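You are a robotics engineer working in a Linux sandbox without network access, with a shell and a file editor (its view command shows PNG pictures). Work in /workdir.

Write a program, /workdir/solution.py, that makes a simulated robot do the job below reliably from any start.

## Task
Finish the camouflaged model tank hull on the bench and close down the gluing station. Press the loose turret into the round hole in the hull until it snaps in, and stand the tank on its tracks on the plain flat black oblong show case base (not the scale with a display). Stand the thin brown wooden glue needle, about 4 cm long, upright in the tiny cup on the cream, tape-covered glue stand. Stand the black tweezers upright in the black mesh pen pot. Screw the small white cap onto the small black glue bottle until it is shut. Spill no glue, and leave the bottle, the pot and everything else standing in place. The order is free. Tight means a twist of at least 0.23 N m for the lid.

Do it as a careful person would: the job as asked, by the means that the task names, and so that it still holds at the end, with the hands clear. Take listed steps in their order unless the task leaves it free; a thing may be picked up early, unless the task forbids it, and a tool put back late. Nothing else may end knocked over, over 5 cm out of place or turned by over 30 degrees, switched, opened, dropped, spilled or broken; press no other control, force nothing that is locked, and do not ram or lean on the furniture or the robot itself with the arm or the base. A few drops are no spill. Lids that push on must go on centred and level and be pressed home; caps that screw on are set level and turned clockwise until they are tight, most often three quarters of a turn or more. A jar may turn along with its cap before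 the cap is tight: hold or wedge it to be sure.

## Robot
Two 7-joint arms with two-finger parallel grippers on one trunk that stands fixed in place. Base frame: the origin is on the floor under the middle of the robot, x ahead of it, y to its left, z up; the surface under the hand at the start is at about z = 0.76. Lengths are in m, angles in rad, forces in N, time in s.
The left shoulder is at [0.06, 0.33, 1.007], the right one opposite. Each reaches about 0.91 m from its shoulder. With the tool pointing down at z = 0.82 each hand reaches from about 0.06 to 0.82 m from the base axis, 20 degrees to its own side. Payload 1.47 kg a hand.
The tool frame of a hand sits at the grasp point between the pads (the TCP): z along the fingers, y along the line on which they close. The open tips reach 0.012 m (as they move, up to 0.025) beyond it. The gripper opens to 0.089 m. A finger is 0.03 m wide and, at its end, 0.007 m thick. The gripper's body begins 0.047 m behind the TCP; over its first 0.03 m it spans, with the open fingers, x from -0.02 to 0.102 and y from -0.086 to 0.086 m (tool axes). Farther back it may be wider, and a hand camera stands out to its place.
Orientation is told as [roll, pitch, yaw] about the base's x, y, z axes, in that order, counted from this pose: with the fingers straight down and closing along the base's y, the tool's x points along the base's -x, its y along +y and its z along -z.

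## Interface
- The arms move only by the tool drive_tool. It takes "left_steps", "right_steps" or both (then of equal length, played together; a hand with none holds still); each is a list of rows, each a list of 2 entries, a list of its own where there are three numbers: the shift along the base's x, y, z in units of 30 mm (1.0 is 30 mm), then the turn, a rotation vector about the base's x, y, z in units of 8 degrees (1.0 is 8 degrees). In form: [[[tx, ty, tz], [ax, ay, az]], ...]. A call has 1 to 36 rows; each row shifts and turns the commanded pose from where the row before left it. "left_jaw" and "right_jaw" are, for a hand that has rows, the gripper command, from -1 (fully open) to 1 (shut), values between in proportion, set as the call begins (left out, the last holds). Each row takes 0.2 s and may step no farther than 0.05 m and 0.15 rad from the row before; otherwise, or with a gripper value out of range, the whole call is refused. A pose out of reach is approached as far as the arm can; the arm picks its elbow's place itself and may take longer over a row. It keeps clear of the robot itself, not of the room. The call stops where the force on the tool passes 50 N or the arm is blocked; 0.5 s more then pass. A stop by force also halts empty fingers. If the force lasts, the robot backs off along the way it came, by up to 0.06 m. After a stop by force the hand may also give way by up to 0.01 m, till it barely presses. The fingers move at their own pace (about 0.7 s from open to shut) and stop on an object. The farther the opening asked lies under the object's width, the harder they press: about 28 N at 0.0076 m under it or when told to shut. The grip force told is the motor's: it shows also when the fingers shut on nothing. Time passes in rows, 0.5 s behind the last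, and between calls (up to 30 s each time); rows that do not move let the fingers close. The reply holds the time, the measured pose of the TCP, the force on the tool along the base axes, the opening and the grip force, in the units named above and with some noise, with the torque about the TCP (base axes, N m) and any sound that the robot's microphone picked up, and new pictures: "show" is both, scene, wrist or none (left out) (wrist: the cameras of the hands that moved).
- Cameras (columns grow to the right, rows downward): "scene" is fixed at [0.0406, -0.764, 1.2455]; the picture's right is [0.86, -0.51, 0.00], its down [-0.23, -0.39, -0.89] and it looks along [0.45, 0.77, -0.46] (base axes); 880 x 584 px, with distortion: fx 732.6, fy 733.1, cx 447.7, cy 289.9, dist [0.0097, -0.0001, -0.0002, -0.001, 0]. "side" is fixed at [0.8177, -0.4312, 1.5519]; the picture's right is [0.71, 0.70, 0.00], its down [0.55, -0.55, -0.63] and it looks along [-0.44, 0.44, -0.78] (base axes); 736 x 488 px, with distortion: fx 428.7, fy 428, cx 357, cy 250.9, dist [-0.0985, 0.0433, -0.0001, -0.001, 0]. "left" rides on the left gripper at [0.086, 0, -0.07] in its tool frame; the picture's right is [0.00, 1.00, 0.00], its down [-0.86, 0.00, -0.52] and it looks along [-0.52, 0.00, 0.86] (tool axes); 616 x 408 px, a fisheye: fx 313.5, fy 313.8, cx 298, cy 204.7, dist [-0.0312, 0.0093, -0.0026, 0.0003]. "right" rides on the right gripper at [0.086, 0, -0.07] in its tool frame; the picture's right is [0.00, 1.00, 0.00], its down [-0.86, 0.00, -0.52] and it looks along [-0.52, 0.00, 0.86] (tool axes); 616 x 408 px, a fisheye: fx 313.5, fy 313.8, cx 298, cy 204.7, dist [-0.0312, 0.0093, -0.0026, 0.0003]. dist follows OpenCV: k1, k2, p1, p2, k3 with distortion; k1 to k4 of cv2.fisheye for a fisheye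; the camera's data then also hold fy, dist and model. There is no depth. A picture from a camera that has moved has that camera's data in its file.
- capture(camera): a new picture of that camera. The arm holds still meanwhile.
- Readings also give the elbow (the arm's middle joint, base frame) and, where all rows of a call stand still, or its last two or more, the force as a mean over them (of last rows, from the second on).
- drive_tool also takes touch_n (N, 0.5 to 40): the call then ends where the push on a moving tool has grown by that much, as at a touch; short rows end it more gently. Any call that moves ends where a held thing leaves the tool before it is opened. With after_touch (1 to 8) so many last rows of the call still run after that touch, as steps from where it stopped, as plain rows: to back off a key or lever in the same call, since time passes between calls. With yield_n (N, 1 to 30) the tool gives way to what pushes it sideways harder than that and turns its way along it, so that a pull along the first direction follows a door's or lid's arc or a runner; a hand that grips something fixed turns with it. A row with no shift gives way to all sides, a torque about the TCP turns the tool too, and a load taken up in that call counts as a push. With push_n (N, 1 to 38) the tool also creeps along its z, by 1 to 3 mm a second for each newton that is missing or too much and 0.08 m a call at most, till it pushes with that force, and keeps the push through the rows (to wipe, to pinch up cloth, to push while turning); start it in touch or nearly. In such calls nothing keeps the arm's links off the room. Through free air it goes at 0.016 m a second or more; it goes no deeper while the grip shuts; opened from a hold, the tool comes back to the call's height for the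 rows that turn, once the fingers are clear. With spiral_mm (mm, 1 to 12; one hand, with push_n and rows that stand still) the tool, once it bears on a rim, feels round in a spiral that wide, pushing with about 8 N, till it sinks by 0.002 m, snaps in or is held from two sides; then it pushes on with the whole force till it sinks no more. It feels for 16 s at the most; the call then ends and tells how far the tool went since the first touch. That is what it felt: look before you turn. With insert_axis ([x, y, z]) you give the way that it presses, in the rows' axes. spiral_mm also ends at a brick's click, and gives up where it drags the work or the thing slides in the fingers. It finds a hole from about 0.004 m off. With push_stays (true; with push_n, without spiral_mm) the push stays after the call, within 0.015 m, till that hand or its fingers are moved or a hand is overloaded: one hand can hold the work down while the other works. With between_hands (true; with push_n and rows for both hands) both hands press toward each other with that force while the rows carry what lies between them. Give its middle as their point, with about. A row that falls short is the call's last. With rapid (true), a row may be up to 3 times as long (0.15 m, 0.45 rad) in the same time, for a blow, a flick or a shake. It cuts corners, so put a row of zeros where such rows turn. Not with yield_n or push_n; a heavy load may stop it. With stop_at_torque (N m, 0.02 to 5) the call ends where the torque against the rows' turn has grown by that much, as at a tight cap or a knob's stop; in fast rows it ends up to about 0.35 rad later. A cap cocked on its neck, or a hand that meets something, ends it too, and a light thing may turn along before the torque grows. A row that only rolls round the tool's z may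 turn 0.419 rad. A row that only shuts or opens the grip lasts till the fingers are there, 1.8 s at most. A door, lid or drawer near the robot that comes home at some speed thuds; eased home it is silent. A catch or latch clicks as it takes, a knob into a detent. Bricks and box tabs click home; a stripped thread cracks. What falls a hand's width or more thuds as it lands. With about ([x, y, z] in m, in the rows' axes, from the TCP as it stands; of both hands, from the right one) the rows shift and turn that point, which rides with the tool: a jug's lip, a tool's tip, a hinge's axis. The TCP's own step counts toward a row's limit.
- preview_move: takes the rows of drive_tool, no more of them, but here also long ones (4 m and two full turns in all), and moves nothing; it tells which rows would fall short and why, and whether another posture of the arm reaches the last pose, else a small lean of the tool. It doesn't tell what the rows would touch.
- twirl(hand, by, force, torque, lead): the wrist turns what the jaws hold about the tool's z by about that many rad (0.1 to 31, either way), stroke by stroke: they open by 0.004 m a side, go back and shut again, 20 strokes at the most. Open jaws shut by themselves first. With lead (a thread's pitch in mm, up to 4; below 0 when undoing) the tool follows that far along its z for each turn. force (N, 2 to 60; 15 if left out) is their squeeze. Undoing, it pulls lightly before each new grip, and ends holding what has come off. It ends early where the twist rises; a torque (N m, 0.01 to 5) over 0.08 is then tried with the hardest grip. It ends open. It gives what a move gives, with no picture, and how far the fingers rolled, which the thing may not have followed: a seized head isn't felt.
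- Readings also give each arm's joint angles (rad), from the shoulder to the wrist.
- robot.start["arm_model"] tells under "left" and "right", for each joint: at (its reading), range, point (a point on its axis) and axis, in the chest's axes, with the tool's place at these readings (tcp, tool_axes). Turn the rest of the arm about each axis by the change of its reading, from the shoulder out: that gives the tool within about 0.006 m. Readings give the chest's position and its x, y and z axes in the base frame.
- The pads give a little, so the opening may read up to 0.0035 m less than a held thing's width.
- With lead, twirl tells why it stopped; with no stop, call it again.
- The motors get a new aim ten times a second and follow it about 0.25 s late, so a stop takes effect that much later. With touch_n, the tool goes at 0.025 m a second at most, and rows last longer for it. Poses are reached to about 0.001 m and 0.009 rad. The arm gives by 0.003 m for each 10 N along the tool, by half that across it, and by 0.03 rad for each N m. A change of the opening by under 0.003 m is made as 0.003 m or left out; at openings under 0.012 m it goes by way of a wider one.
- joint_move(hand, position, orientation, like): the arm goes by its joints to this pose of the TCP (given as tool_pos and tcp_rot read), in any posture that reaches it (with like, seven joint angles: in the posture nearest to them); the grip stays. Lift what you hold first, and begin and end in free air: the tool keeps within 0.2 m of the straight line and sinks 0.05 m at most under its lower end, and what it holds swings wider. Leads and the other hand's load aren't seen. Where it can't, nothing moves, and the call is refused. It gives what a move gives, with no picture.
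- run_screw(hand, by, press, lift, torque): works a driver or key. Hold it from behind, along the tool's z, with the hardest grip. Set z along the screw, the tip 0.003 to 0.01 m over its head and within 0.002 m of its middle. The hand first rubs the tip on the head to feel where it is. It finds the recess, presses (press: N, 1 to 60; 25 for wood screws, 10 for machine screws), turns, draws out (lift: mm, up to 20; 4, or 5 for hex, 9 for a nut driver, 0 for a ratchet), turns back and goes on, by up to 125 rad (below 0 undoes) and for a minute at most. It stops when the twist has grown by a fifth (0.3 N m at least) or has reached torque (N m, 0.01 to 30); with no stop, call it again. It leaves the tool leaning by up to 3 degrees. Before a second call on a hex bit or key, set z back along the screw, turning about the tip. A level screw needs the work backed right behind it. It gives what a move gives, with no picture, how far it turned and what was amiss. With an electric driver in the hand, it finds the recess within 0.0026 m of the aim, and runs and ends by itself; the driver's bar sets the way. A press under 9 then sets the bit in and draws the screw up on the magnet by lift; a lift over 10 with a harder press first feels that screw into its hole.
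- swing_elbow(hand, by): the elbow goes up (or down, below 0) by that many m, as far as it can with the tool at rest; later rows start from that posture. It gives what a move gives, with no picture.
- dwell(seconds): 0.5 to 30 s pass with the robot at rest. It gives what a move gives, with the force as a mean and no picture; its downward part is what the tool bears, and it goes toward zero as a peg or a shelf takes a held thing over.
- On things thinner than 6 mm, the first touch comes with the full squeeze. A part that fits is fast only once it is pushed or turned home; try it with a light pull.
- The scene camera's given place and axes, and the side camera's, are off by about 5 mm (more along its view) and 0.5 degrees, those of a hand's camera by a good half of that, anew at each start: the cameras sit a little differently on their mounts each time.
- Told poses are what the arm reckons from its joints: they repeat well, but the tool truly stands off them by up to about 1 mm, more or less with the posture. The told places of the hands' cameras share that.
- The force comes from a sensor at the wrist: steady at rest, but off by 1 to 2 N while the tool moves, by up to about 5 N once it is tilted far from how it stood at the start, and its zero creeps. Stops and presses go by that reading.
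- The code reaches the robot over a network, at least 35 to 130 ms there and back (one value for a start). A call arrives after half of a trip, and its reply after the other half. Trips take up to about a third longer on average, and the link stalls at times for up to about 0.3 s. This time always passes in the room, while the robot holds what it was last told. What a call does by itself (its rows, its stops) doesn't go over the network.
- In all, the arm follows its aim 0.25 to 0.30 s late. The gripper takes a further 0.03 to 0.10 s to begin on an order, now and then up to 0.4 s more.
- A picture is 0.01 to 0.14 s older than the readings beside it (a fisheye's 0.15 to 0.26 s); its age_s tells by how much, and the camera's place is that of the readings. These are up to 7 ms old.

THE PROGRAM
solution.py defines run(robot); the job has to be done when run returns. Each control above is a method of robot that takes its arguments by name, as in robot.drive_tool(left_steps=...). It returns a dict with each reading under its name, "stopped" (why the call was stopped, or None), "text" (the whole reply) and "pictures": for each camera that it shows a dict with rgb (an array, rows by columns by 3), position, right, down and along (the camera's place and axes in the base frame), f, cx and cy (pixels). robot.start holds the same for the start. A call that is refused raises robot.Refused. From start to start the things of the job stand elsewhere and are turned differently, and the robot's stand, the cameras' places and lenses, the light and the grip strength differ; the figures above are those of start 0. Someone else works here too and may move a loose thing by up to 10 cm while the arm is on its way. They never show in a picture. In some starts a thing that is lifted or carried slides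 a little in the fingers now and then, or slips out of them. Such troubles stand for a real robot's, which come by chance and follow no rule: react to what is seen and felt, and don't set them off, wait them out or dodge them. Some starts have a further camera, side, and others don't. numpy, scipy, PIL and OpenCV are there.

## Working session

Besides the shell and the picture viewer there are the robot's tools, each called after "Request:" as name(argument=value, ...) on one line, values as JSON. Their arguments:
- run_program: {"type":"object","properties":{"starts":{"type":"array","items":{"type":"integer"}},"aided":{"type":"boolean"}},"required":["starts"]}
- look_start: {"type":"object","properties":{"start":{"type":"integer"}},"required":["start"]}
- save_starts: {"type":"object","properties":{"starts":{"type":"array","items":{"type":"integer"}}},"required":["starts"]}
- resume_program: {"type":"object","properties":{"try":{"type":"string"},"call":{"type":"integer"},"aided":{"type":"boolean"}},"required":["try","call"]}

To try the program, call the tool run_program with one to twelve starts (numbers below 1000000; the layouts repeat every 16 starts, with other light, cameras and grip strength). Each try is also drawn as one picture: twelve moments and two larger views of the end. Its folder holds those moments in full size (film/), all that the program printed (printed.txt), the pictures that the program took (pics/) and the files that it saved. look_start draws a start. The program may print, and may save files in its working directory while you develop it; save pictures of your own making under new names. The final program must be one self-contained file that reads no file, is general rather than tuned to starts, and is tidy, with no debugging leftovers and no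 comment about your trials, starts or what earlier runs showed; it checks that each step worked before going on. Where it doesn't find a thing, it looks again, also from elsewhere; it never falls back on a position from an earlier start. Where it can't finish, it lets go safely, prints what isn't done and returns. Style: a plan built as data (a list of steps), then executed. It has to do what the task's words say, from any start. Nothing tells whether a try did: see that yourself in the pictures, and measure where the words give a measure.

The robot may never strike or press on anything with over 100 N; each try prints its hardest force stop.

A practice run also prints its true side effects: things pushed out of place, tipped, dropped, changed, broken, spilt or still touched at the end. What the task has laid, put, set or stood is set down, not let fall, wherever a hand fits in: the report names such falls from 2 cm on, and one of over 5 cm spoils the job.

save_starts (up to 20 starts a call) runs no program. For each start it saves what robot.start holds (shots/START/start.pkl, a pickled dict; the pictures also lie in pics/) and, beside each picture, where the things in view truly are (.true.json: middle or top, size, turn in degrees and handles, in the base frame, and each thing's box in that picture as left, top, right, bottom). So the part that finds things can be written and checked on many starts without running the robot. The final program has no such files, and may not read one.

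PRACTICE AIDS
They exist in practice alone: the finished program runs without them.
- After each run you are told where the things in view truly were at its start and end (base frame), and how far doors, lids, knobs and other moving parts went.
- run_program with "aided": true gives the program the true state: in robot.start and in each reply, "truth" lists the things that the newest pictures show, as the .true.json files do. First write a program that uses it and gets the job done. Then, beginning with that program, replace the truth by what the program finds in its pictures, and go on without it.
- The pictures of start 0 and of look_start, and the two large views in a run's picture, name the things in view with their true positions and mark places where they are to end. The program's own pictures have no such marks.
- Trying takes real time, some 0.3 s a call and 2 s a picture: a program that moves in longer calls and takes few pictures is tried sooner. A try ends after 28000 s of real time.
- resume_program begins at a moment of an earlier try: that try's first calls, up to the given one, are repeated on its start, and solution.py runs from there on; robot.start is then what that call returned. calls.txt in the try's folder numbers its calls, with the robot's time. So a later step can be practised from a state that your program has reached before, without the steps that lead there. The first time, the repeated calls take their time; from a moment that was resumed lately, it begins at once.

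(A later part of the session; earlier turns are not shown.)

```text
truly, at the start (base frame, m): model tank hull middle [0.396, 0.101, 0.771], turned -95.0 degrees; case top [0.312, 0.234, 0.772], turned -99.0 degrees; glue needle middle [0.323, 0.175, 0.762], turned -90.0 degrees; glue cup top [0.381, 0.009, 0.779], turned -90.0 degrees; black tweezers middle [0.314, -0.24, 0.764], turned -115.0 degrees; pen pot top [0.637, -0.186, 0.764], turned 156.0 degrees; lens glue bottle middle [0.479, -0.094, 0.796], turned 20.0 degrees; clear backing film middle [0.338, -0.146, 0.76], its own corners [[0.321, -0.124, 0.76], [0.334, -0.173, 0.76], [0.355, -0.167, 0.76], [0.342, -0.119, 0.76]], 100% lying open; holographic foil sheet middle [0.395, -0.091, 0.76], its own corners [[0.332, -0.065, 0.76], [0.349, -0.142, 0.765], [0.458, -0.118, 0.76], [0.441, -0.04, 0.76]], 100% lying open; used foil sheet middle [0.41, -0.162, 0.76], its own corners [[0.359, -0.143, 0.76], [0.373, -0.201, 0.76], [0.46, -0.181, 0.76], [0.447, -0.122, 0.76]], 100% lying open; curing box power switch middle [0.545, -0.315, 0.866], turned to 8.0 degrees (shut 8.0, open -8.0); model road wheel middle [0.28, -0.166, 0.762], turned 22.0 degrees; model road wheel middle [0.434, -0.03, 0.766], turned 83.0 degrees; black tweezers leaf middle [0.321, -0.234, 0.764], turned to -0.0 degrees (shut 0.0, open 2.0); model road wheel middle [0.266, -0.168, 0.762], turned 50.0 degrees; small parts tin middle [0.43, -0.016, 0.769], turned -90.0 degrees
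truly, at the end (base frame, m): model tank hull middle [0.396, 0.101, 0.771], turned -95.0 degrees; case top [0.312, 0.234, 0.772], turned -99.0 degrees; glue needle middle [0.379, 0.009, 0.795], turned -89.0 degrees; glue cup top [0.381, 0.009, 0.779], turned -90.0 degrees; black tweezers middle [0.649, -0.161, 0.832], turned -119.0 degrees; pen pot top [0.638, -0.184, 0.764], turned 155.0 degrees; lens glue bottle middle [0.484, -0.093, 0.796], turned 11.0 degrees; curing box start button middle [0.545, -0.44, 0.867], slid to -0.0 (shut 0.0, open 0.004); nearly empty bag of model parts middle [0.375, 0.404, 0.765]; curing box power switch middle [0.545, -0.315, 0.866], turned to 8.0 degrees (shut 8.0, open -8.0); curing box cord middle [0.417, -0.574, 0.775]; show case middle [0.312, 0.234, 0.766], turned -99.0 degrees; dusting brush middle [0.512, 0.395, 0.765], turned -86.0 degrees; curing box middle [0.6, -0.38, 0.812], turned -90.0 degrees; curing box drawer middle [0.549, -0.38, 0.782], slid to 0.0 (shut 0.0, open 0.15); fume fan cord middle [0.515, -0.607, 0.779]
truly, parts that move: curing box power switch turns from 8 (shut) to -8 (open) degrees: 8 at the start, 8 to 8 on the way, 8 at the end; black tweezers leaf turns from 0 (shut) to 2 (open) degrees: -0 at the start, -0 to -0 on the way, -0 at the end; curing box start button slides from 0 (shut) to 4 (open) mm: -0 at the start, -0 to -0 on the way, -0 at the end; zero button slides from 0 (shut) to 4 (open) mm: -0 at the start, -0 to -0 on the way, -0 at the end; count button slides from 0 (shut) to 5 (open) mm: -0 at the start, -0 to -0 on the way, -0 at the end; curing box drawer slides from 0 (shut) to 150 (open) mm: 0 at the start, 0 to 0 on the way, 0 at the end; fume fan switch turns from 8 (shut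) to -8 (open) degrees: 8 at the start, 8 to 8 on the way, 8 at the end; fan rotor turns from 0 (shut) to 360 (open) degrees: 0 at the start, 0 to 0 on the way, 0 at the end
setback, stand the needle in the glue cup: the left hand was stopped in row 3 (left hand): the arm was blocked (arm near the robot's body); the commanded pose is now the measured one
setback, set the turret into the hull: the turret slipped out of the fingers
setback, set the turret into the hull: no arm can get there
setback, set the turret into the hull: no arm can get there
setback, set the turret into the hull: no arm can get there
setback, set the turret into the hull: no arm can get there
setback, set the turret into the hull: no arm can get there
setback, set the turret into the hull: no arm can get there
setback, set the turret into the hull: no arm can get there
setback, set the turret into the hull: no arm can get there
not done: set the turret into the hull
not done: press the turret home
not done: stand the tank on the show case base

start 54: the program ran to its end; ended at 540 s after 322 calls; force stops 0; side effects: none; picture: runs/061_start54/film.png
truly, at the start (base frame, m): model tank hull middle [0.51, 0.209, 0.771], turned 6.0 degrees; case top [0.38, 0.256, 0.772], turned -93.0 degrees; glue needle middle [0.323, 0.175, 0.762], turned -90.0 degrees; glue cup top [0.381, 0.009, 0.779], turned -90.0 degrees; black tweezers middle [0.277, -0.072, 0.764], turned 82.0 degrees; pen pot top [0.687, -0.173, 0.764], turned 41.0 degrees; lens glue bottle middle [0.41, -0.243, 0.796], turned -116.0 degrees; curing box power switch middle [0.545, -0.315, 0.866], turned to 8.0 degrees (shut 8.0, open -8.0); clear backing film middle [0.338, -0.146, 0.76], its own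 corners [[0.321, -0.124, 0.76], [0.334, -0.173, 0.76], [0.355, -0.167, 0.76], [0.342, -0.119, 0.76]], 100% lying open; used foil sheet middle [0.41, -0.162, 0.76], its own corners [[0.359, -0.143, 0.76], [0.373, -0.201, 0.76], [0.46, -0.181, 0.76], [0.447, -0.122, 0.76]], 100% lying open; model road wheel middle [0.28, -0.166, 0.762], turned 22.0 degrees; holographic foil sheet middle [0.395, -0.091, 0.76], its own corners [[0.332, -0.064, 0.76], [0.349, -0.142, 0.765], [0.458, -0.118, 0.76], [0.441, -0.04, 0.76]], 100% lying open; model road wheel middle [0.266, -0.168, 0.762], turned 50.0 degrees; black tweezers leaf middle [0.272, -0.079, 0.764], turned to -0.0 degrees (shut 0.0, open 2.0); taped glue stand middle [0.377, 0.011, 0.779], turned -97.0 degrees; model stowage box middle [0.455, 0.08, 0.761], turned 20.0 degrees
truly, at the end (base frame, m): model tank hull middle [0.375, 0.257, 0.783], turned 85.0 degrees; case top [0.38, 0.256, 0.772], turned -93.0 degrees; glue needle middle [0.379, 0.009, 0.795], turned -85.0 degrees; glue cup top [0.381, 0.009, 0.779], turned -90.0 degrees; black tweezers middle [0.702, -0.195, 0.833], turned 121.0 degrees; pen pot top [0.687, -0.173, 0.764], turned 41.0 degrees; lens glue bottle middle [0.413, -0.242, 0.796], turned -123.0 degrees; curing box start button middle [0.545, -0.44, 0.867], slid to -0.0 (shut 0.0, open 0.004); nearly empty bag of model parts middle [0.375, 0.404, 0.765]; lid middle [0.413, -0.242, 0.829], turned 3.0 degrees; curing box power switch middle [0.545, -0.315, 0.866], turned to 8.0 degrees (shut 8.0, open -8.0); model turret middle [0.405, 0.255, 0.796], turned 86.0 degrees; curing box cord middle [0.417, -0.573, 0.775]; show case middle [0.38, 0.256, 0.766], turned -93.0 degrees; dusting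 brush middle [0.512, 0.395, 0.765], turned -86.0 degrees; curing box middle [0.6, -0.38, 0.812], turned -90.0 degrees
truly, parts that move: curing box power switch turns from 8 (shut) to -8 (open) degrees: 8 at the start, 8 to 8 on the way, 8 at the end; black tweezers leaf turns from 0 (shut) to 2 (open) degrees: -0 at the start, -0 to 0.7 on the way, -0 at the end; curing box start button slides from 0 (shut) to 4 (open) mm: -0 at the start, -0 to -0 on the way, -0 at the end; zero button slides from 0 (shut) to 4 (open) mm: -0 at the start, -0 to -0 on the way, -0 at the end; count button slides from 0 (shut) to 5 (open) mm: -0 at the start, -0 to -0 on the way, -0 at the end; curing box drawer slides from 0 (shut) to 150 (open) mm: 0 at the start, 0 to 0 on the way, 0 at the end; outlet box switch turns from 8 (shut) to -8 (open) degrees: -8 at the start, -8 to -8 on the way, -8 at the end; fume fan switch turns from 8 (shut) to -8 (open) degrees: 8 at the start, 8 to 8 on the way, 8 at the end

start 55: the program ran to its end; ended at 537 s after 324 calls; force stops 0; side effects: none; picture: runs/061_start55/film.png
truly, at the start (base frame, m): model tank hull middle [0.371, 0.128, 0.771], turned 101.0 degrees; case top [0.282, 0.242, 0.772], turned 84.0 degrees; glue needle middle [0.273, 0.125, 0.762], turned -90.0 degrees; glue cup top [0.331, -0.041, 0.779], turned -90.0 degrees; black tweezers middle [0.227, -0.122, 0.764], turned 82.0 degrees; pen pot top [0.626, -0.185, 0.764], turned -172.0 degrees; lens glue bottle middle [0.454, -0.16, 0.796], turned 66.0 degrees; curing box power switch middle [0.495, -0.365, 0.866], turned to 8.0 degrees (shut 8.0, open -8.0); holographic foil sheet middle [0.345, -0.141, 0.76], its own corners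 [[0.282, -0.115, 0.76], [0.299, -0.192, 0.765], [0.408, -0.168, 0.76], [0.391, -0.09, 0.76]], 100% lying open; used foil sheet middle [0.36, -0.212, 0.76], its own corners [[0.309, -0.193, 0.76], [0.323, -0.251, 0.76], [0.41, -0.231, 0.76], [0.397, -0.172, 0.76]], 100% lying open; small parts tin middle [0.38, -0.066, 0.769], turned -90.0 degrees; clear backing film middle [0.288, -0.196, 0.76], its own corners [[0.271, -0.174, 0.76], [0.284, -0.223, 0.76], [0.305, -0.217, 0.76], [0.292, -0.169, 0.76]], 100% lying open; model stowage box middle [0.405, 0.03, 0.761], turned 20.0 degrees; taped glue stand middle [0.327, -0.039, 0.779], turned -97.0 degrees; lid middle [0.48, -0.22, 0.768], turned -90.0 degrees; rolled tape scrap middle [0.362, -0.034, 0.762], turned 7.0 degrees
truly, at the end (base frame, m): model tank hull middle [0.278, 0.241, 0.783], turned 82.0 degrees; case top [0.282, 0.242, 0.772], turned 84.0 degrees; glue needle middle [0.329, -0.041, 0.795], turned -113.0 degrees; glue cup top [0.331, -0.041, 0.779], turned -90.0 degrees; black tweezers middle [0.631, -0.211, 0.832], turned 90.0 degrees; pen pot top [0.626, -0.185, 0.764], turned -172.0 degrees; lens glue bottle middle [0.456, -0.159, 0.796], turned 58.0 degrees; curing box start button middle [0.495, -0.49, 0.867], slid to -0.0 (shut 0.0, open 0.004); curing box power switch middle [0.495, -0.365, 0.866], turned to 8.0 degrees (shut 8.0, open -8.0); nearly empty bag of model parts middle [0.325, 0.354, 0.765]; model turret middle [0.308, 0.237, 0.796], turned 82.0 degrees; curing box middle [0.55, -0.43, 0.812], turned -90.0 degrees; curing box drawer middle [0.499, -0.43, 0.782], slid to 0.0 (shut 0.0, open 0.15); curing box cord middle [0.367, -0.624, 0.775]; show case middle [0.282, 0.242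, 0.766], turned 84.0 degrees; dusting brush middle [0.462, 0.345, 0.765], turned -86.0 degrees
truly, parts that move: curing box power switch turns from 8 (shut) to -8 (open) degrees: 8 at the start, 8 to 8 on the way, 8 at the end; curing box start button slides from 0 (shut) to 4 (open) mm: -0 at the start, -0 to -0 on the way, -0 at the end; zero button slides from 0 (shut) to 4 (open) mm: -0 at the start, -0 to -0 on the way, -0 at the end; count button slides from 0 (shut) to 5 (open) mm: -0 at the start, -0 to -0 on the way, -0 at the end; curing box drawer slides from 0 (shut) to 150 (open) mm: 0 at the start, 0 to 0 on the way, 0 at the end; fume fan switch turns from 8 (shut) to -8 (open) degrees: 8 at the start, 8 to 8 on the way, 8 at the end; fan rotor turns from 0 (shut) to 360 (open) degrees: 0 at the start, 0 to 0 on the way, 0 at the end; black tweezers leaf turns from 0 (shut) to 2 (open) degrees: -0 at the start, -0 to 0.3 on the way, -0 at the end

start 56: the program ran to its end; ended at 572 s after 354 calls; force stops 0; side effects: none; picture: runs/061_start56/film.png
truly, at the start (base frame, m): model tank hull middle [0.437, 0.104, 0.771], turned -124.0 degrees; case top [0.38, 0.22, 0.772], turned -90.0 degrees; glue needle middle [0.323, 0.125, 0.762], turned -90.0 degrees; glue cup top [0.381, -0.041, 0.779], turned -90.0 degrees; black tweezers middle [0.297, -0.295, 0.764], turned -30.0 degrees; pen pot top [0.682, -0.25, 0.764], turned -135.0 degrees; lens glue bottle middle [0.539, -0.264, 0.796], turned -6.0 degrees; curing box power switch middle [0.545, -0.365, 0.866], turned to 8.0 degrees (shut 8.0, open -8.0); used foil sheet middle [0.41, -0.212, 0.76], its own corners [[0.359, -0.193, 0.76], [0.373, -0.251,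 0.76], [0.46, -0.231, 0.76], [0.447, -0.172, 0.76]], 100% lying open; lid middle [0.53, -0.22, 0.768], turned -90.0 degrees; clear backing film middle [0.338, -0.196, 0.76], its own corners [[0.321, -0.174, 0.76], [0.334, -0.223, 0.76], [0.355, -0.217, 0.76], [0.342, -0.169, 0.76]], 100% lying open; black tweezers leaf middle [0.292, -0.287, 0.764], turned to -0.0 degrees (shut 0.0, open 2.0); holographic foil sheet middle [0.395, -0.141, 0.76], its own corners [[0.332, -0.115, 0.76], [0.349, -0.192, 0.765], [0.458, -0.168, 0.76], [0.441, -0.09, 0.76]], 100% lying open; curing box start button middle [0.545, -0.49, 0.867], slid to -0.0 (shut 0.0, open 0.004); model road wheel middle [0.28, -0.216, 0.762], turned 22.0 degrees; model road wheel middle [0.266, -0.218, 0.762], turned 50.0 degrees
truly, at the end (base frame, m): model tank hull middle [0.385, 0.221, 0.783], turned -83.0 degrees; case top [0.38, 0.22, 0.772], turned -90.0 degrees; glue needle middle [0.379, -0.042, 0.795], turned -54.0 degrees; glue cup top [0.381, -0.041, 0.779], turned -90.0 degrees; black tweezers middle [0.664, -0.232, 0.832], turned -28.0 degrees; pen pot top [0.682, -0.25, 0.764], turned -135.0 degrees; lens glue bottle middle [0.542, -0.263, 0.796], turned -17.0 degrees; curing box start button middle [0.545, -0.49, 0.867], slid to -0.0 (shut 0.0, open 0.004); curing box power switch middle [0.545, -0.365, 0.866], turned to 8.0 degrees (shut 8.0, open -8.0); nearly empty bag of model parts middle [0.375, 0.354, 0.765]; model turret middle [0.355, 0.223, 0.796], turned -95.0 degrees; curing box cord middle [0.417, -0.624, 0.775]; lid middle [0.542, -0.263, 0.829], turned 88.0 degrees; curing box middle [0.6, -0.43, 0.812], turned -90.0 degrees; curing box drawer middle [0.549, -0.43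, 0.782], slid to 0.0 (shut 0.0, open 0.15); model road wheel middle [0.266, -0.218, 0.762], turned 50.0 degrees
truly, parts that move: curing box power switch turns from 8 (shut) to -8 (open) degrees: 8 at the start, 8 to 8 on the way, 8 at the end; black tweezers leaf turns from 0 (shut) to 2 (open) degrees: -0 at the start, -0 to -0 on the way, -0 at the end; curing box start button slides from 0 (shut) to 4 (open) mm: -0 at the start, -0 to -0 on the way, -0 at the end; zero button slides from 0 (shut) to 4 (open) mm: -0 at the start, -0 to -0 on the way, -0 at the end; count button slides from 0 (shut) to 5 (open) mm: -0 at the start, -0 to -0 on the way, -0 at the end; curing box drawer slides from 0 (shut) to 150 (open) mm: 0 at the start, 0 to 0 on the way, 0 at the end; fan rotor turns from 0 (shut) to 360 (open) degrees: 0 at the start, 0 to 0 on the way, 0 at the end; bench scale tare button slides from 0 (shut) to 2 (open) mm: -0 at the start, -0 to -0 on the way, -0 at the end

start 57: the program ran to its end; ended at 553 s after 325 calls; force stops 0; side effects: none; picture: runs/061_start57/film.png
truly, at the start (base frame, m): model tank hull middle [0.413, 0.074, 0.771], turned -10.0 degrees; case top [0.38, 0.22, 0.772], turned -90.0 degrees; glue needle middle [0.323, 0.125, 0.762], turned -90.0 degrees; glue cup top [0.381, -0.041, 0.779], turned -90.0 degrees; black tweezers middle [0.321, -0.26, 0.764], turned -177.0 degrees; pen pot top [0.696, -0.252, 0.764], turned -102.0 degrees; lens glue bottle middle [0.555, -0.163, 0.796], turned 74.0 degrees; curing box power switch middle [0.545, -0.365, 0.866], turned to 8.0 degrees (shut 8.0, open -8.0); model stowage box middle [0.455, 0.03, 0.761], turned 20.0 degrees; foil snippet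 middle [0.466, 0.008, 0.76], its own corners [[0.458, 0.017, 0.76], [0.456, 0.001, 0.76], [0.474, -0.001, 0.76], [0.476, 0.015, 0.76]], 100% lying open; show case middle [0.38, 0.22, 0.766], turned -90.0 degrees; foil offcut middle [0.508, 0.001, 0.76], its own corners [[0.48, 0.041, 0.76], [0.489, -0.043, 0.76], [0.533, -0.039, 0.76], [0.535, 0.047, 0.76]], 100% lying open; foil snippet middle [0.465, -0.012, 0.76], its own corners [[0.455, -0.008, 0.76], [0.457, -0.02, 0.76], [0.475, -0.016, 0.76], [0.473, -0.004, 0.76]], 100% lying open; black tweezers leaf middle [0.329, -0.264, 0.764], turned to -0.0 degrees (shut 0.0, open 2.0); used foil sheet middle [0.41, -0.212, 0.76], its own corners [[0.359, -0.193, 0.76], [0.373, -0.251, 0.76], [0.46, -0.231, 0.76], [0.447, -0.172, 0.76]], 100% lying open; model road wheel middle [0.426, -0.028, 0.762], turned -69.0 degrees
truly, at the end (base frame, m): model tank hull middle [0.385, 0.221, 0.783], turned -92.0 degrees; case top [0.381, 0.219, 0.772], turned -90.0 degrees; glue needle middle [0.379, -0.041, 0.795], turned -68.0 degrees; glue cup top [0.381, -0.041, 0.779], turned -90.0 degrees; black tweezers middle [0.721, -0.25, 0.832], turned -178.0 degrees; pen pot top [0.696, -0.252, 0.764], turned -102.0 degrees; lens glue bottle middle [0.557, -0.164, 0.796], turned 64.0 degrees; curing box start button middle [0.545, -0.49, 0.867], slid to -0.0 (shut 0.0, open 0.004); curing box power switch middle [0.545, -0.365, 0.866], turned to 8.0 degrees (shut 8.0, open -8.0); nearly empty bag of model parts middle [0.375, 0.354, 0.765]; model turret middle [0.355, 0.223, 0.796], turned -93.0 degrees; curing box cord middle [0.417, -0.624, 0.775]; curing box middle [0.6, -0.43, 0.812], turned -90.0 degrees; curing box drawer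 middle [0.549, -0.43, 0.782], slid to 0.0 (shut 0.0, open 0.15); model road wheel middle [0.266, -0.218, 0.762], turned 50.0 degrees; model road wheel middle [0.28, -0.216, 0.762], turned 22.0 degrees
truly, parts that move: curing box power switch turns from 8 (shut) to -8 (open) degrees: 8 at the start, 8 to 8 on the way, 8 at the end; black tweezers leaf turns from 0 (shut) to 2 (open) degrees: -0 at the start, -0 to -0 on the way, -0 at the end; curing box start button slides from 0 (shut) to 4 (open) mm: -0 at the start, -0 to -0 on the way, -0 at the end; zero button slides from 0 (shut) to 4 (open) mm: -0 at the start, -0 to -0 on the way, -0 at the end; count button slides from 0 (shut) to 5 (open) mm: -0 at the start, -0 to -0 on the way, -0 at the end; curing box drawer slides from 0 (shut) to 150 (open) mm: 0 at the start, 0 to 0 on the way, 0 at the end; fume fan switch turns from 8 (shut) to -8 (open) degrees: 8 at the start, 8 to 8 on the way, 8 at the end; fan rotor turns from 0 (shut) to 360 (open) degrees: 0 at the start, 0 to 0 on the way, 0 at the end

start 58: the program ran to its end; ended at 575 s after 334 calls; force stops 0; side effects: none; picture: runs/061_start58/film.png
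truly, at the start (base frame, m): model tank hull middle [0.331, 0.148, 0.771], turned 165.0 degrees; case top [0.316, 0.278, 0.772], turned -92.0 degrees; glue needle middle [0.273, 0.175, 0.762], turned -90.0 degrees; glue cup top [0.331, 0.009, 0.779], turned -90.0 degrees; black tweezers middle [0.227, -0.072, 0.764], turned 82.0 degrees; pen pot top [0.654, -0.178, 0.764], turned -148.0 degrees; lens glue bottle middle [0.528, -0.121, 0.796], turned 156.0 degrees; curing box power switch middle [0.495, -0.315, 0.866], turned to 8.0 degrees (shut 8.0, open -8.0); lid middle [0.48, -0.17, 0.768], turned -90.0 degrees; model road wheel middle [0.384, -0.03, 0.766], turned 83.0 degrees; used foil sheet middle [0.36, -0.162, 0.76], its own corners [[0.309, -0.143, 0.76], [0.323, -0.201, 0.76], [0.41, -0.181, 0.76], [0.397, -0.122, 0.76]], 100% lying open; holographic foil sheet middle [0.345, -0.091, 0.76], its own corners [[0.282, -0.065, 0.76], [0.299, -0.142, 0.765], [0.408, -0.118, 0.76], [0.391, -0.04, 0.76]], 100% lying open; model road wheel middle [0.396, -0.008, 0.766], turned 87.0 degrees; small parts tin middle [0.38, -0.016, 0.769], turned -90.0 degrees; model stowage box middle [0.365, -0.019, 0.766], turned -61.0 degrees; pen pot middle [0.654, -0.178, 0.809], turned -148.0 degrees
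truly, at the end (base frame, m): model tank hull middle [0.311, 0.28, 0.783], turned 86.0 degrees; case top [0.316, 0.278, 0.772], turned -92.0 degrees; glue needle middle [0.337, 0.007, 0.794], turned -112.0 degrees; glue cup top [0.331, 0.009, 0.779], turned -90.0 degrees; black tweezers middle [0.671, -0.2, 0.833], turned 114.0 degrees; pen pot top [0.655, -0.179, 0.764], turned -148.0 degrees; lens glue bottle middle [0.53, -0.119, 0.796], turned 149.0 degrees; curing box start button middle [0.495, -0.44, 0.867], slid to -0.0 (shut 0.0, open 0.004); curing box power switch middle [0.495, -0.315, 0.866], turned to 8.0 degrees (shut 8.0, open -8.0); nearly empty bag of model parts middle [0.325, 0.404, 0.765]; model turret middle [0.341, 0.278, 0.796], turned 86.0 degrees; curing box cord middle [0.367, -0.574, 0.775]; curing box middle [0.55, -0.38, 0.812], turned -90.0 degrees; show case middle [0.316, 0.278, 0.766], turned -92.0 degrees; dusting brush middle [0.462, 0.395, 0.765], turned -86.0 degrees; curing box drawer middle [0.499, -0.38, 0.782], slid to 0.0 (shut 0.0, open 0.15)
truly, parts that move: curing box power switch turns from 8 (shut) to -8 (open) degrees: 8 at the start, 8 to 8 on the way, 8 at the end; curing box start button slides from 0 (shut) to 4 (open) mm: -0 at the start, -0 to -0 on the way, -0 at the end; curing box drawer slides from 0 (shut) to 150 (open) mm: 0 at the start, 0 to 0 on the way, 0 at the end; zero button slides from 0 (shut) to 4 (open) mm: -0 at the start, -0 to -0 on the way, -0 at the end; count button slides from 0 (shut) to 5 (open) mm: -0 at the start, -0 to -0 on the way, -0 at the end; fume fan switch turns from 8 (shut) to -8 (open) degrees: 8 at the start, 8 to 8 on the way, 8 at the end; outlet box switch turns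 from 8 (shut) to -8 (open) degrees: -8 at the start, -8 to -8 on the way, -8 at the end; fan rotor turns from 0 (shut) to 360 (open) degrees: 0 at the start, 0 to 0 on the way, 0 at the end
setback, stand the needle in the glue cup: the needle slipped out of the fingers

start 59: the program ran to its end; ended at 673 s after 426 calls; force stops 0; side effects: none; picture: runs/061_start59/film.png
truly, at the start (base frame, m): model tank hull middle [0.33, 0.09, 0.771], turned 14.0 degrees; case top [0.254, 0.244, 0.772], turned -95.0 degrees; glue needle middle [0.273, 0.125, 0.762], turned -90.0 degrees; glue cup top [0.331, -0.041, 0.779], turned -90.0 degrees; black tweezers middle [0.242, -0.299, 0.764], turned -58.0 degrees; pen pot top [0.637, -0.231, 0.764], turned 59.0 degrees; lens glue bottle middle [0.25, -0.127, 0.796], turned 81.0 degrees; model stowage box middle [0.405, 0.03, 0.761], turned 20.0 degrees; curing box power switch middle [0.495, -0.365, 0.866], turned to 8.0 degrees (shut 8.0, open -8.0); foil snippet middle [0.416, 0.008, 0.76], its own corners [[0.408, 0.017, 0.76], [0.406, 0.001, 0.76], [0.424, -0.001, 0.76], [0.426, 0.015, 0.76]], 100% lying open; grey turret tray middle [0.585, 0.215, 0.768], turned -90.0 degrees; foil offcut middle [0.458, 0.001, 0.76], its own corners [[0.43, 0.041, 0.76], [0.439, -0.043, 0.76], [0.483, -0.039, 0.76], [0.485, 0.047, 0.76]], 100% lying open; dusting brush middle [0.462, 0.345, 0.765], turned -86.0 degrees; foil snippet middle [0.415, -0.012, 0.76], its own corners [[0.405, -0.008, 0.76], [0.407, -0.02, 0.76], [0.425, -0.016, 0.76], [0.423, -0.004, 0.76]], 100% lying open; model turret middle [0.585, 0.267, 0.773], turned -89.0 degrees; show case middle [0.254, 0.244, 0.766], turned -95.0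 degrees
truly, at the end (base frame, m): model tank hull middle [0.265, 0.243, 0.783], turned 83.0 degrees; case top [0.254, 0.244, 0.772], turned -95.0 degrees; glue needle middle [0.329, -0.041, 0.795], turned -121.0 degrees; glue cup top [0.331, -0.041, 0.779], turned -90.0 degrees; black tweezers middle [0.614, -0.229, 0.831], turned -1.0 degrees; pen pot top [0.638, -0.231, 0.764], turned 59.0 degrees; lens glue bottle middle [0.25, -0.124, 0.796], turned 73.0 degrees; curing box start button middle [0.495, -0.49, 0.867], slid to -0.0 (shut 0.0, open 0.004); curing box power switch middle [0.495, -0.365, 0.866], turned to 8.0 degrees (shut 8.0, open -8.0); nearly empty bag of model parts middle [0.325, 0.354, 0.765]; model turret middle [0.295, 0.24, 0.796], turned 84.0 degrees; curing box middle [0.55, -0.43, 0.812], turned -90.0 degrees; curing box drawer middle [0.499, -0.43, 0.782], slid to 0.0 (shut 0.0, open 0.15); curing box cord middle [0.367, -0.624, 0.775]; dusting brush middle [0.462, 0.345, 0.765], turned -86.0 degrees; show case middle [0.254, 0.244, 0.766], turned -95.0 degrees
truly, parts that move: curing box power switch turns from 8 (shut) to -8 (open) degrees: 8 at the start, 8 to 8 on the way, 8 at the end; curing box start button slides from 0 (shut) to 4 (open) mm: -0 at the start, -0 to -0 on the way, -0 at the end; zero button slides from 0 (shut) to 4 (open) mm: -0 at the start, -0 to -0 on the way, -0 at the end; count button slides from 0 (shut) to 5 (open) mm: -0 at the start, -0 to -0 on the way, -0 at the end; black tweezers leaf turns from 0 (shut) to 2 (open) degrees: -0 at the start, -0 to -0 on the way, -0 at the end; curing box drawer slides from 0 (shut) to 150 (open) mm: 0 at the start, 0 to 0 on the way, 0 at the end; fan rotor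 turns from 0 (shut) to 360 (open) degrees: 0 at the start, 0 to 0 on the way, 0 at the end; bench scale tare button slides from 0 (shut) to 2 (open) mm: -0 at the start, -0 to -0 on the way, -0 at the end
setback, stand the tank on the show case base: the tank slipped out of the fingers
setback, stand the tank on the show case base: no tank on its base is to be seen

start 60: the program ran to its end; ended at 635 s after 397 calls; force stops 0; side effects: none; picture: runs/061_start60/film.png
truly, at the start (base frame, m): model tank hull middle [0.346, 0.051, 0.771], turned -95.0 degrees; case top [0.35, 0.203, 0.772], turned -178.0 degrees; glue needle middle [0.273, 0.125, 0.762], turned -90.0 degrees; glue cup top [0.331, -0.041, 0.779], turned -90.0 degrees; black tweezers middle [0.225, -0.147, 0.764], turned 126.0 degrees; pen pot top [0.636, -0.247, 0.764], turned -118.0 degrees; lens glue bottle middle [0.615, -0.161, 0.796], turned 134.0 degrees; curing box power switch middle [0.495, -0.365, 0.866], turned to 8.0 degrees (shut 8.0, open -8.0); lid middle [0.48, -0.22, 0.768], turned -90.0 degrees; used foil sheet middle [0.36, -0.212, 0.76], its own corners [[0.309, -0.193, 0.76], [0.323, -0.251, 0.76], [0.41, -0.231, 0.76], [0.397, -0.172, 0.76]], 100% lying open; model stowage box middle [0.405, 0.03, 0.761], turned 20.0 degrees; show case middle [0.35, 0.203, 0.766], turned -178.0 degrees; foil snippet middle [0.416, 0.008, 0.76], its own corners [[0.408, 0.017, 0.76], [0.406, 0.001, 0.76], [0.424, -0.001, 0.76], [0.426, 0.015, 0.76]], 100% lying open; holographic foil sheet middle [0.345, -0.141, 0.76], its own corners [[0.282, -0.115, 0.76], [0.299, -0.192, 0.765], [0.408, -0.168, 0.76], [0.391, -0.09, 0.76]], 100% lying open; foil snippet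 middle [0.415, -0.012, 0.76], its own corners [[0.405, -0.008, 0.76], [0.407, -0.02, 0.76], [0.425, -0.016, 0.76], [0.423, -0.004, 0.76]], 100% lying open; clear backing film middle [0.288, -0.196, 0.76], its own corners [[0.271, -0.174, 0.76], [0.284, -0.223, 0.76], [0.305, -0.217, 0.76], [0.292, -0.169, 0.76]], 100% lying open
truly, at the end (base frame, m): model tank hull middle [0.349, 0.208, 0.783], turned -1.0 degrees; case top [0.35, 0.203, 0.772], turned -178.0 degrees; glue needle middle [0.329, -0.041, 0.795], turned -93.0 degrees; glue cup top [0.331, -0.041, 0.779], turned -90.0 degrees; black tweezers middle [0.65, -0.269, 0.833], turned 120.0 degrees; pen pot top [0.636, -0.247, 0.764], turned -118.0 degrees; lens glue bottle middle [0.619, -0.159, 0.796], turned 126.0 degrees; curing box start button middle [0.495, -0.49, 0.867], slid to -0.0 (shut 0.0, open 0.004); curing box power switch middle [0.495, -0.365, 0.866], turned to 8.0 degrees (shut 8.0, open -8.0); nearly empty bag of model parts middle [0.325, 0.354, 0.765]; curing box middle [0.55, -0.43, 0.812], turned -90.0 degrees; curing box drawer middle [0.499, -0.43, 0.782], slid to 0.0 (shut 0.0, open 0.15); curing box cord middle [0.367, -0.624, 0.775]; model turret middle [0.349, 0.178, 0.796], turned 0.0 degrees; dusting brush middle [0.462, 0.345, 0.765], turned -86.0 degrees; inspection card middle [0.49, 0.52, 0.76], turned -97.0 degrees
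truly, parts that move: curing box power switch turns from 8 (shut) to -8 (open) degrees: 8 at the start, 8 to 8 on the way, 8 at the end; curing box start button slides from 0 (shut) to 4 (open) mm: -0 at the start, -0 to -0 on the way, -0 at the end; zero button slides from 0 (shut) to 4 (open) mm: -0 at the start, -0 to -0 on the way, -0 at the end; count button slides from 0 (shut) to 5 (open) mm: -0 at the start, -0 to -0 on the way, -0 at the end; curing box drawer slides from 0 (shut) to 150 (open) mm: 0 at the start, 0 to 0 on the way, 0 at the end; fume fan switch turns from 8 (shut) to -8 (open) degrees: 8 at the start, 8 to 8 on the way, 8 at the end; fan rotor turns from 0 (shut) to 360 (open) degrees: 0 at the start, 0 to 0 on the way, 0 at the end; black tweezers leaf turns from 0 (shut) to 2 (open) degrees: -0 at the start, -0 to -0 on the way, -0 at the end
setback, set the turret into the hull: the turret slipped out of the fingers

start 61: the program ran to its end; ended at 1763 s after 1217 calls; force stops 0; side effects: none; picture: runs/061_start61/film.png
truly, at the start (base frame, m): model tank hull middle [0.394, 0.142, 0.771], turned 180.0 degrees; case top [0.306, 0.272, 0.772], turned -76.0 degrees; glue needle middle [0.273, 0.175, 0.762], turned -90.0 degrees; glue cup top [0.331, 0.009, 0.779], turned -90.0 degrees; black tweezers middle [0.319, -0.256, 0.764], turned -10.0 degrees; pen pot top [0.635, -0.199, 0.764], turned 160.0 degrees; lens glue bottle middle [0.513, -0.223, 0.796], turned -59.0 degrees; curing box power switch middle [0.495, -0.315, 0.866], turned to 8.0 degrees (shut 8.0, open -8.0); lid middle [0.48, -0.17, 0.768], turned -90.0 degrees; used foil sheet middle [0.36, -0.162, 0.76], its own corners [[0.309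, -0.143, 0.76], [0.323, -0.201, 0.76], [0.41, -0.181, 0.76], [0.397, -0.122, 0.76]], 100% lying open; holographic foil sheet middle [0.345, -0.091, 0.76], its own corners [[0.282, -0.065, 0.76], [0.299, -0.142, 0.765], [0.408, -0.118, 0.76], [0.391, -0.04, 0.76]], 100% lying open; model road wheel middle [0.384, -0.03, 0.766], turned 83.0 degrees; pen pot middle [0.635, -0.199, 0.809], turned 160.0 degrees; small parts tin middle [0.38, -0.016, 0.769], turned -90.0 degrees; model road wheel middle [0.396, -0.008, 0.766], turned 87.0 degrees; black tweezers leaf middle [0.311, -0.25, 0.764], turned to -0.0 degrees (shut 0.0, open 2.0)
truly, at the end (base frame, m): model tank hull middle [0.323, 0.23, 0.778], turned 89.0 degrees; case top [0.304, 0.279, 0.772], turned -72.0 degrees; glue cup top [0.331, 0.009, 0.779], turned -90.0 degrees; black tweezers middle [0.66, -0.21, 0.832], turned 148.0 degrees; pen pot top [0.637, -0.2, 0.764], turned 160.0 degrees; lens glue bottle middle [0.514, -0.222, 0.796], turned -61.0 degrees; curing box start button middle [0.495, -0.44, 0.867], slid to -0.0 (shut 0.0, open 0.004); curing box power switch middle [0.495, -0.315, 0.866], turned to 8.0 degrees (shut 8.0, open -8.0); nearly empty bag of model parts middle [0.325, 0.404, 0.765]; curing box cord middle [0.367, -0.574, 0.775]; show case middle [0.304, 0.279, 0.766], turned -72.0 degrees; curing box middle [0.55, -0.38, 0.812], turned -90.0 degrees; model turret middle [0.354, 0.225, 0.79], turned 88.0 degrees; dusting brush middle [0.462, 0.395, 0.765], turned -86.0 degrees; curing box drawer middle [0.499, -0.38, 0.782], slid to 0.0 (shut 0.0, open 0.15); fume fan switch middle [0.6, -0.63, 0.936], turned to 8.0 degrees (shut 8.0, open -8.0)
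truly, parts that move: curing box power switch turns from 8 (shut) to -8 (open) degrees: 8 at the start, 8 to 8 on the way, 8 at the end; black tweezers leaf turns from 0 (shut) to 2 (open) degrees: -0 at the start, -0 to 1.9 on the way, -0 at the end; curing box start button slides from 0 (shut) to 4 (open) mm: -0 at the start, -0 to -0 on the way, -0 at the end; zero button slides from 0 (shut) to 4 (open) mm: -0 at the start, -0 to -0 on the way, -0 at the end; count button slides from 0 (shut) to 5 (open) mm: -0 at the start, -0 to -0 on the way, -0 at the end; curing box drawer slides from 0 (shut) to 150 (open) mm: 0 at the start, 0 to 0 on the way, 0 at the end; fume fan switch turns from 8 (shut) to -8 (open) degrees: 8 at the start, 8 to 8 on the way, 8 at the end; fan rotor turns from 0 (shut) to 360 (open) degrees: 0 at the start, 0 to 0 on the way, 0 at the end
setback, stand the tweezers in the pen pot: the fingers shut to 0.0000 m, which is not the tweezers
setback, set the turret into the hull: the turret slipped out of the fingers
setback, set the turret into the hull: the turret slipped out of the fingers
setback, set the turret into the hull: the turret slipped out of the fingers
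setback, stand the tank on the show case base: the tank slipped out of the fingers
setback, stand the tank on the show case base: no tank on its base is to be seen
setback, stand the tank on the show case base: the fingers shut to 0.0016 m, which is not the tank
setback, stand the tank on the show case base: the tank slipped out of the fingers
setback, stand the tank on the show case base: no tank on its base is to be seen
setback, stand the tank on the show case base: nowhere to be seen: tank
not done: set the turret into the hull
not done: press the turret home
not done: stand the tank on the show case base
```

```bash
cd /workdir && cat tools/tr.sh; grep -n "" runs/061_start53/trace.txt | sed -n '/stand the tweezers/,$p' | grep -v "reach ()" | cut -c1-210 | head -70
```

```text
#!/bin/bash
# tr.sh run from to : trace without parking and survey lines
sed -n "/$2/,/$3/p" /workdir/runs/${1/s/_start}/trace.txt | grep -v "reach () " | sed 's/  */ /g; s/aim z [0-9.]* //; s/ gap / g/; s/\[ /[/g; s/ \]/]/g' | awk -v M=${4:-5} '/touch/{n++; if(n>M){last=$0; next}} !/touch/{if(n>M)print last" ("n" touches)"; n=0} {print}' | cut -c1-170
82:done: stand the tweezers in the pen pot
85:   located [20] needle 0.94 [0.3103 0.1746] -0
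88:   located [21] cup 1.00 [0.381  0.0086] 0
89:   reach ('needle',) left [0.2723 0.1746 0.8261] [-0. 31.] -> [0.2981 0.1746 0.7861] [-0. 57.] cost 5.2 cpu 1.0 t 349
90:   located [22] needle 1.00 [0.3116 0.175 ] -0
91:   STOPPED drive_tool stopped in row 3 (left hand): the arm was blocked (arm near the robot's body); the commanded pose is now the measured one [0.279  0.1762 0.8261] [ 1. 36.] t 354
92:setback, stand the needle in the glue cup: the left hand was stopped in row 3 (left hand): the arm was blocked (arm near the robot's body); the commanded pose is now the measured one
95:   located [23] ['needle'] [[]] None
108:   found needle 0.86 [0.3813 0.1545] -1
110:   located [34] needle 0.90 [0.3826 0.1549] -1
113:   located [35] cup 0.99 [0.3832 0.0085] 0
114:   reach ('needle',) right [0.3446 0.1555 0.8261] [-1. 31.] -> [0.3677 0.1551 0.7846] [-1. 63.] cost 1.6 cpu 0.6 t 445
115:   located [36] needle 1.00 [0.3844 0.1556] -1
116:   touch True [0.3684 0.1561 0.7841] [-1. 63.] aim z 0.7806 F [-0.8  0.1  1.3] gap 0.0128
117:   shut right 0.0032 [0.3694 0.1558 0.784 ] [-1. 63.] F [-0.5 -0.9  6.6]
118:   reach ('cup',) right [0.3985 0.0044 0.8599] [345. -18.] -> [0.3976 0.0047 0.8279] [345. -18.] cost 0.1 cpu 0.9 t 461
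120:   located [37] filled cup 1.00 [0.3758 0.0106] 0
121:done: stand the needle in the glue cup
124:   located [38] turret 0.95 [0.6603 0.3152] -179
127:   located [39] hull 0.82 [0.3918 0.1012] 175
128:   reach ('turret',) left [0.6223 0.3148 0.8301] [ 1. 31.] -> [0.6603 0.3152 0.7967] [1. 0.] cost 0.0 cpu 0.1 t 503
129:   located [40] turret 0.95 [0.6602 0.3154] -180
130:   touch False [0.6588 0.3158 0.7956] [0. 0.] aim z 0.7967 F [-0.1  0.3  0. ] gap 0.0424
131:   shut left 0.0356 [0.6588 0.3155 0.7956] [0. 0.] F [-0.1  0.3  0.1]
132:   STOPPED drive_tool stopped in row 17 (left hand): the held thing left the tool; the commanded pose is now the measured one [0.3878 0.1016 0.8292] [-6.  0.] t 517
133:setback, set the turret into the hull: the turret slipped out of the fingers
147:   found upturned turret 0.56 [0.3871 0.1567] -168
149:   located [51] upturned turret 0.62 [0.3881 0.1573] -169
151:   handy cpu 1.5 [(4.1, 0.47, 0.2, 101), (4.6, 0.46, 0.26, -79), (5.4, 0.41, 0.31, 11), (5.6, 0.41, 0.31, -34), (5.8, 0.46, 0.26, -124), (5.9, 0.47, 0.2, -79)]
152:   reach ('turret',) left [0.4254 0.1648 0.8261] [-169.   31.] -> [0.3315 0.146  0.7851] [-169.   25.] cost 4.8 cpu 4.1 t 607
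153:   located [52] upturned turret 0.61 [0.3889 0.1579] -122
156:   located [53] upturned turret 0.66 [0.3883 0.158 ] -167
158:   reach ('turret',) left [0.3512 0.1497 0.8261] [13. 31.] -> [0.3319 0.1454 0.7851] [ 13. -25.] cost 5.0 cpu 4.6 t 634
159:   located [54] upturned turret 0.63 [0.3886 0.158 ] -168
160:   touch True [0.3309 0.1465 0.7886] [ 12. -25.] aim z 0.7811 F [-0.3  0.5  0.4] gap 0.0112
161:   shut left 0.0028 [0.3307 0.1467 0.7911] [ 12. -25.] F [-0.5  0.6 -0.1]
163:   touch True [0.4576 0.2577 0.7967] [-78. -25.] aim z 0.7741 F [-0.8  0.5 -1.2] gap 0.0028
165:   located [55] upturned turret 0.65 [0.4684 0.1995] -259
167:   handy cpu 1.5 [(3.2, 0.47, 0.2, -259), (3.9, 0.46, 0.26, -79), (5.1, 0.47, 0.2, -79), (5.1, 0.41, 0.31, 11), (5.2, 0.46, 0.26, -124), (5.3, 0.41, 0.31, -34)]
168:   reach ('turret',) left [0.4612 0.2368 0.8261] [-79.  31.] -> [0.4585 0.2508 0.7851] [-79.  25.] cost 4.0 cpu 4.9 t 676
169:   located [56] upturned turret 0.59 [0.4683 0.1995] -260
170:   touch True [0.4587 0.2511 0.7888] [-80.  25.] aim z 0.7811 F [0.  0.2 0.7] gap 0.0108
171:   shut left 0.0028 [0.459  0.2509 0.7906] [-80.  25.] F [0.1 0.1 0.1]
173:   touch True [0.4605 0.251  0.7903] [-79.  25.] aim z 0.7734 F [0.  0.2 0.7] gap 0.0028
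175:   located [57] upturned turret 0.62 [0.4697 0.1994] -258
177:   handy cpu 1.5 [(3.1, 0.47, 0.2, -258), (3.9, 0.46, 0.26, -78), (4.9, 0.47, 0.2, -78), (5.1, 0.46, 0.26, -123), (5.1, 0.41, 0.31, 12), (5.2, 0.47, 0.2, 57)]
178:   reach ('turret',) left [0.4617 0.2365 0.8261] [-78.  31.] -> [0.4588 0.2504 0.7851] [-78.  25.] cost 4.0 cpu 4.6 t 711
179:   located [58] upturned turret 0.60 [0.4696 0.1993] -264
180:   touch True [0.4654 0.2515 0.7887] [-84.  25.] aim z 0.7811 F [0.1 0.3 0.9] gap 0.0108
181:   shut left 0.0028 [0.4652 0.2511 0.7904] [-84.  25.] F [0.2 0.  0.2]
183:   touch True [0.4591 0.251  0.79  ] [-78.  25.] aim z 0.7733 F [ 0.4  0.3 -0.1] gap 0.0028
184:setback, set the turret into the hull: no arm can get there
187:   located [59] upturned turret 0.58 [0.4692 0.2002] -259
189:   handy cpu 1.4 [(3.5, 0.47, 0.2, -259), (3.6, 0.46, 0.26, -79), (4.8, 0.47, 0.2, -79), (4.9, 0.46, 0.26, -124), (4.9, 0.41, 0.31, -34), (5.1, 0.47, 0.32, -79)]
190:   reach ('turret',) left [0.4765 0.1629 0.8261] [-259.   31.] -> [0.4581 0.2569 0.7851] [-259.   25.] cost 4.0 cpu 7.5 t 764
191:   located [60] upturned turret 0.55 [0.4691 0.2005] -259
192:   touch True [0.4571 0.2574 0.7889] [101.  25.] aim z 0.7811 F [-0.6  0.3 -0.9] gap 0.0108
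193:   shut left 0.0032 [0.4571 0.2573 0.7908] [101.  25.] F [-0.5  0.2 -1.2]
195:   touch True [0.4586 0.2564 0.7904] [101.  25.] aim z 0.7735 F [-0.9  0.2 -1.2] gap 0.0028
197:   located [61] upturned turret 0.62 [0.4692 0.1982] -259
199:   handy cpu 1.6 [(3.4, 0.47, 0.2, -259), (3.6, 0.46, 0.26, -79), (4.8, 0.47, 0.2, -79), (4.9, 0.46, 0.26, -124), (5.0, 0.41, 0.31, -34), (5.1, 0.47, 0.32, -79)]
200:   reach ('turret',) left [0.4763 0.1608 0.8261] [-259.   31.] -> [0.4583 0.2549 0.7851] [-259.   25.] cost 4.0 cpu 6.8 t 804
201:   located [62] upturned turret 0.62 [0.4693 0.1988] -260
202:   touch True [0.4576 0.2546 0.7888] [101.  25.] aim z 0.7811 F [-0.5  0.3 -0.4] gap 0.0108
203:   shut left 0.0032 [0.4574 0.2546 0.7902] [101.  25.] F [-0.2  0.3 -0.8]
205:   touch True [0.4587 0.2567 0.7898] [101.  25.] aim z 0.7730 F [-0.9  0.2 -1.1] gap 0.0028
207:   located [63] upturned turret 0.54 [0.4689 0.2006] -260
209:   handy cpu 1.4 [(3.4, 0.47, 0.2, -260), (3.6, 0.46, 0.26, -80), (4.9, 0.47, 0.2, -80), (4.9, 0.46, 0.26, -125), (5.0, 0.41, 0.31, -35), (5.3, 0.41, 0.31, 10)]
210:   reach ('turret',) left [0.4758 0.1632 0.8261] [-260.   31.] -> [0.4584 0.2574 0.7851] [-260.   25.] cost 4.0 cpu 6.6 t 844
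211:   located [64] upturned turret 0.59 [0.4688 0.2001] -260
```

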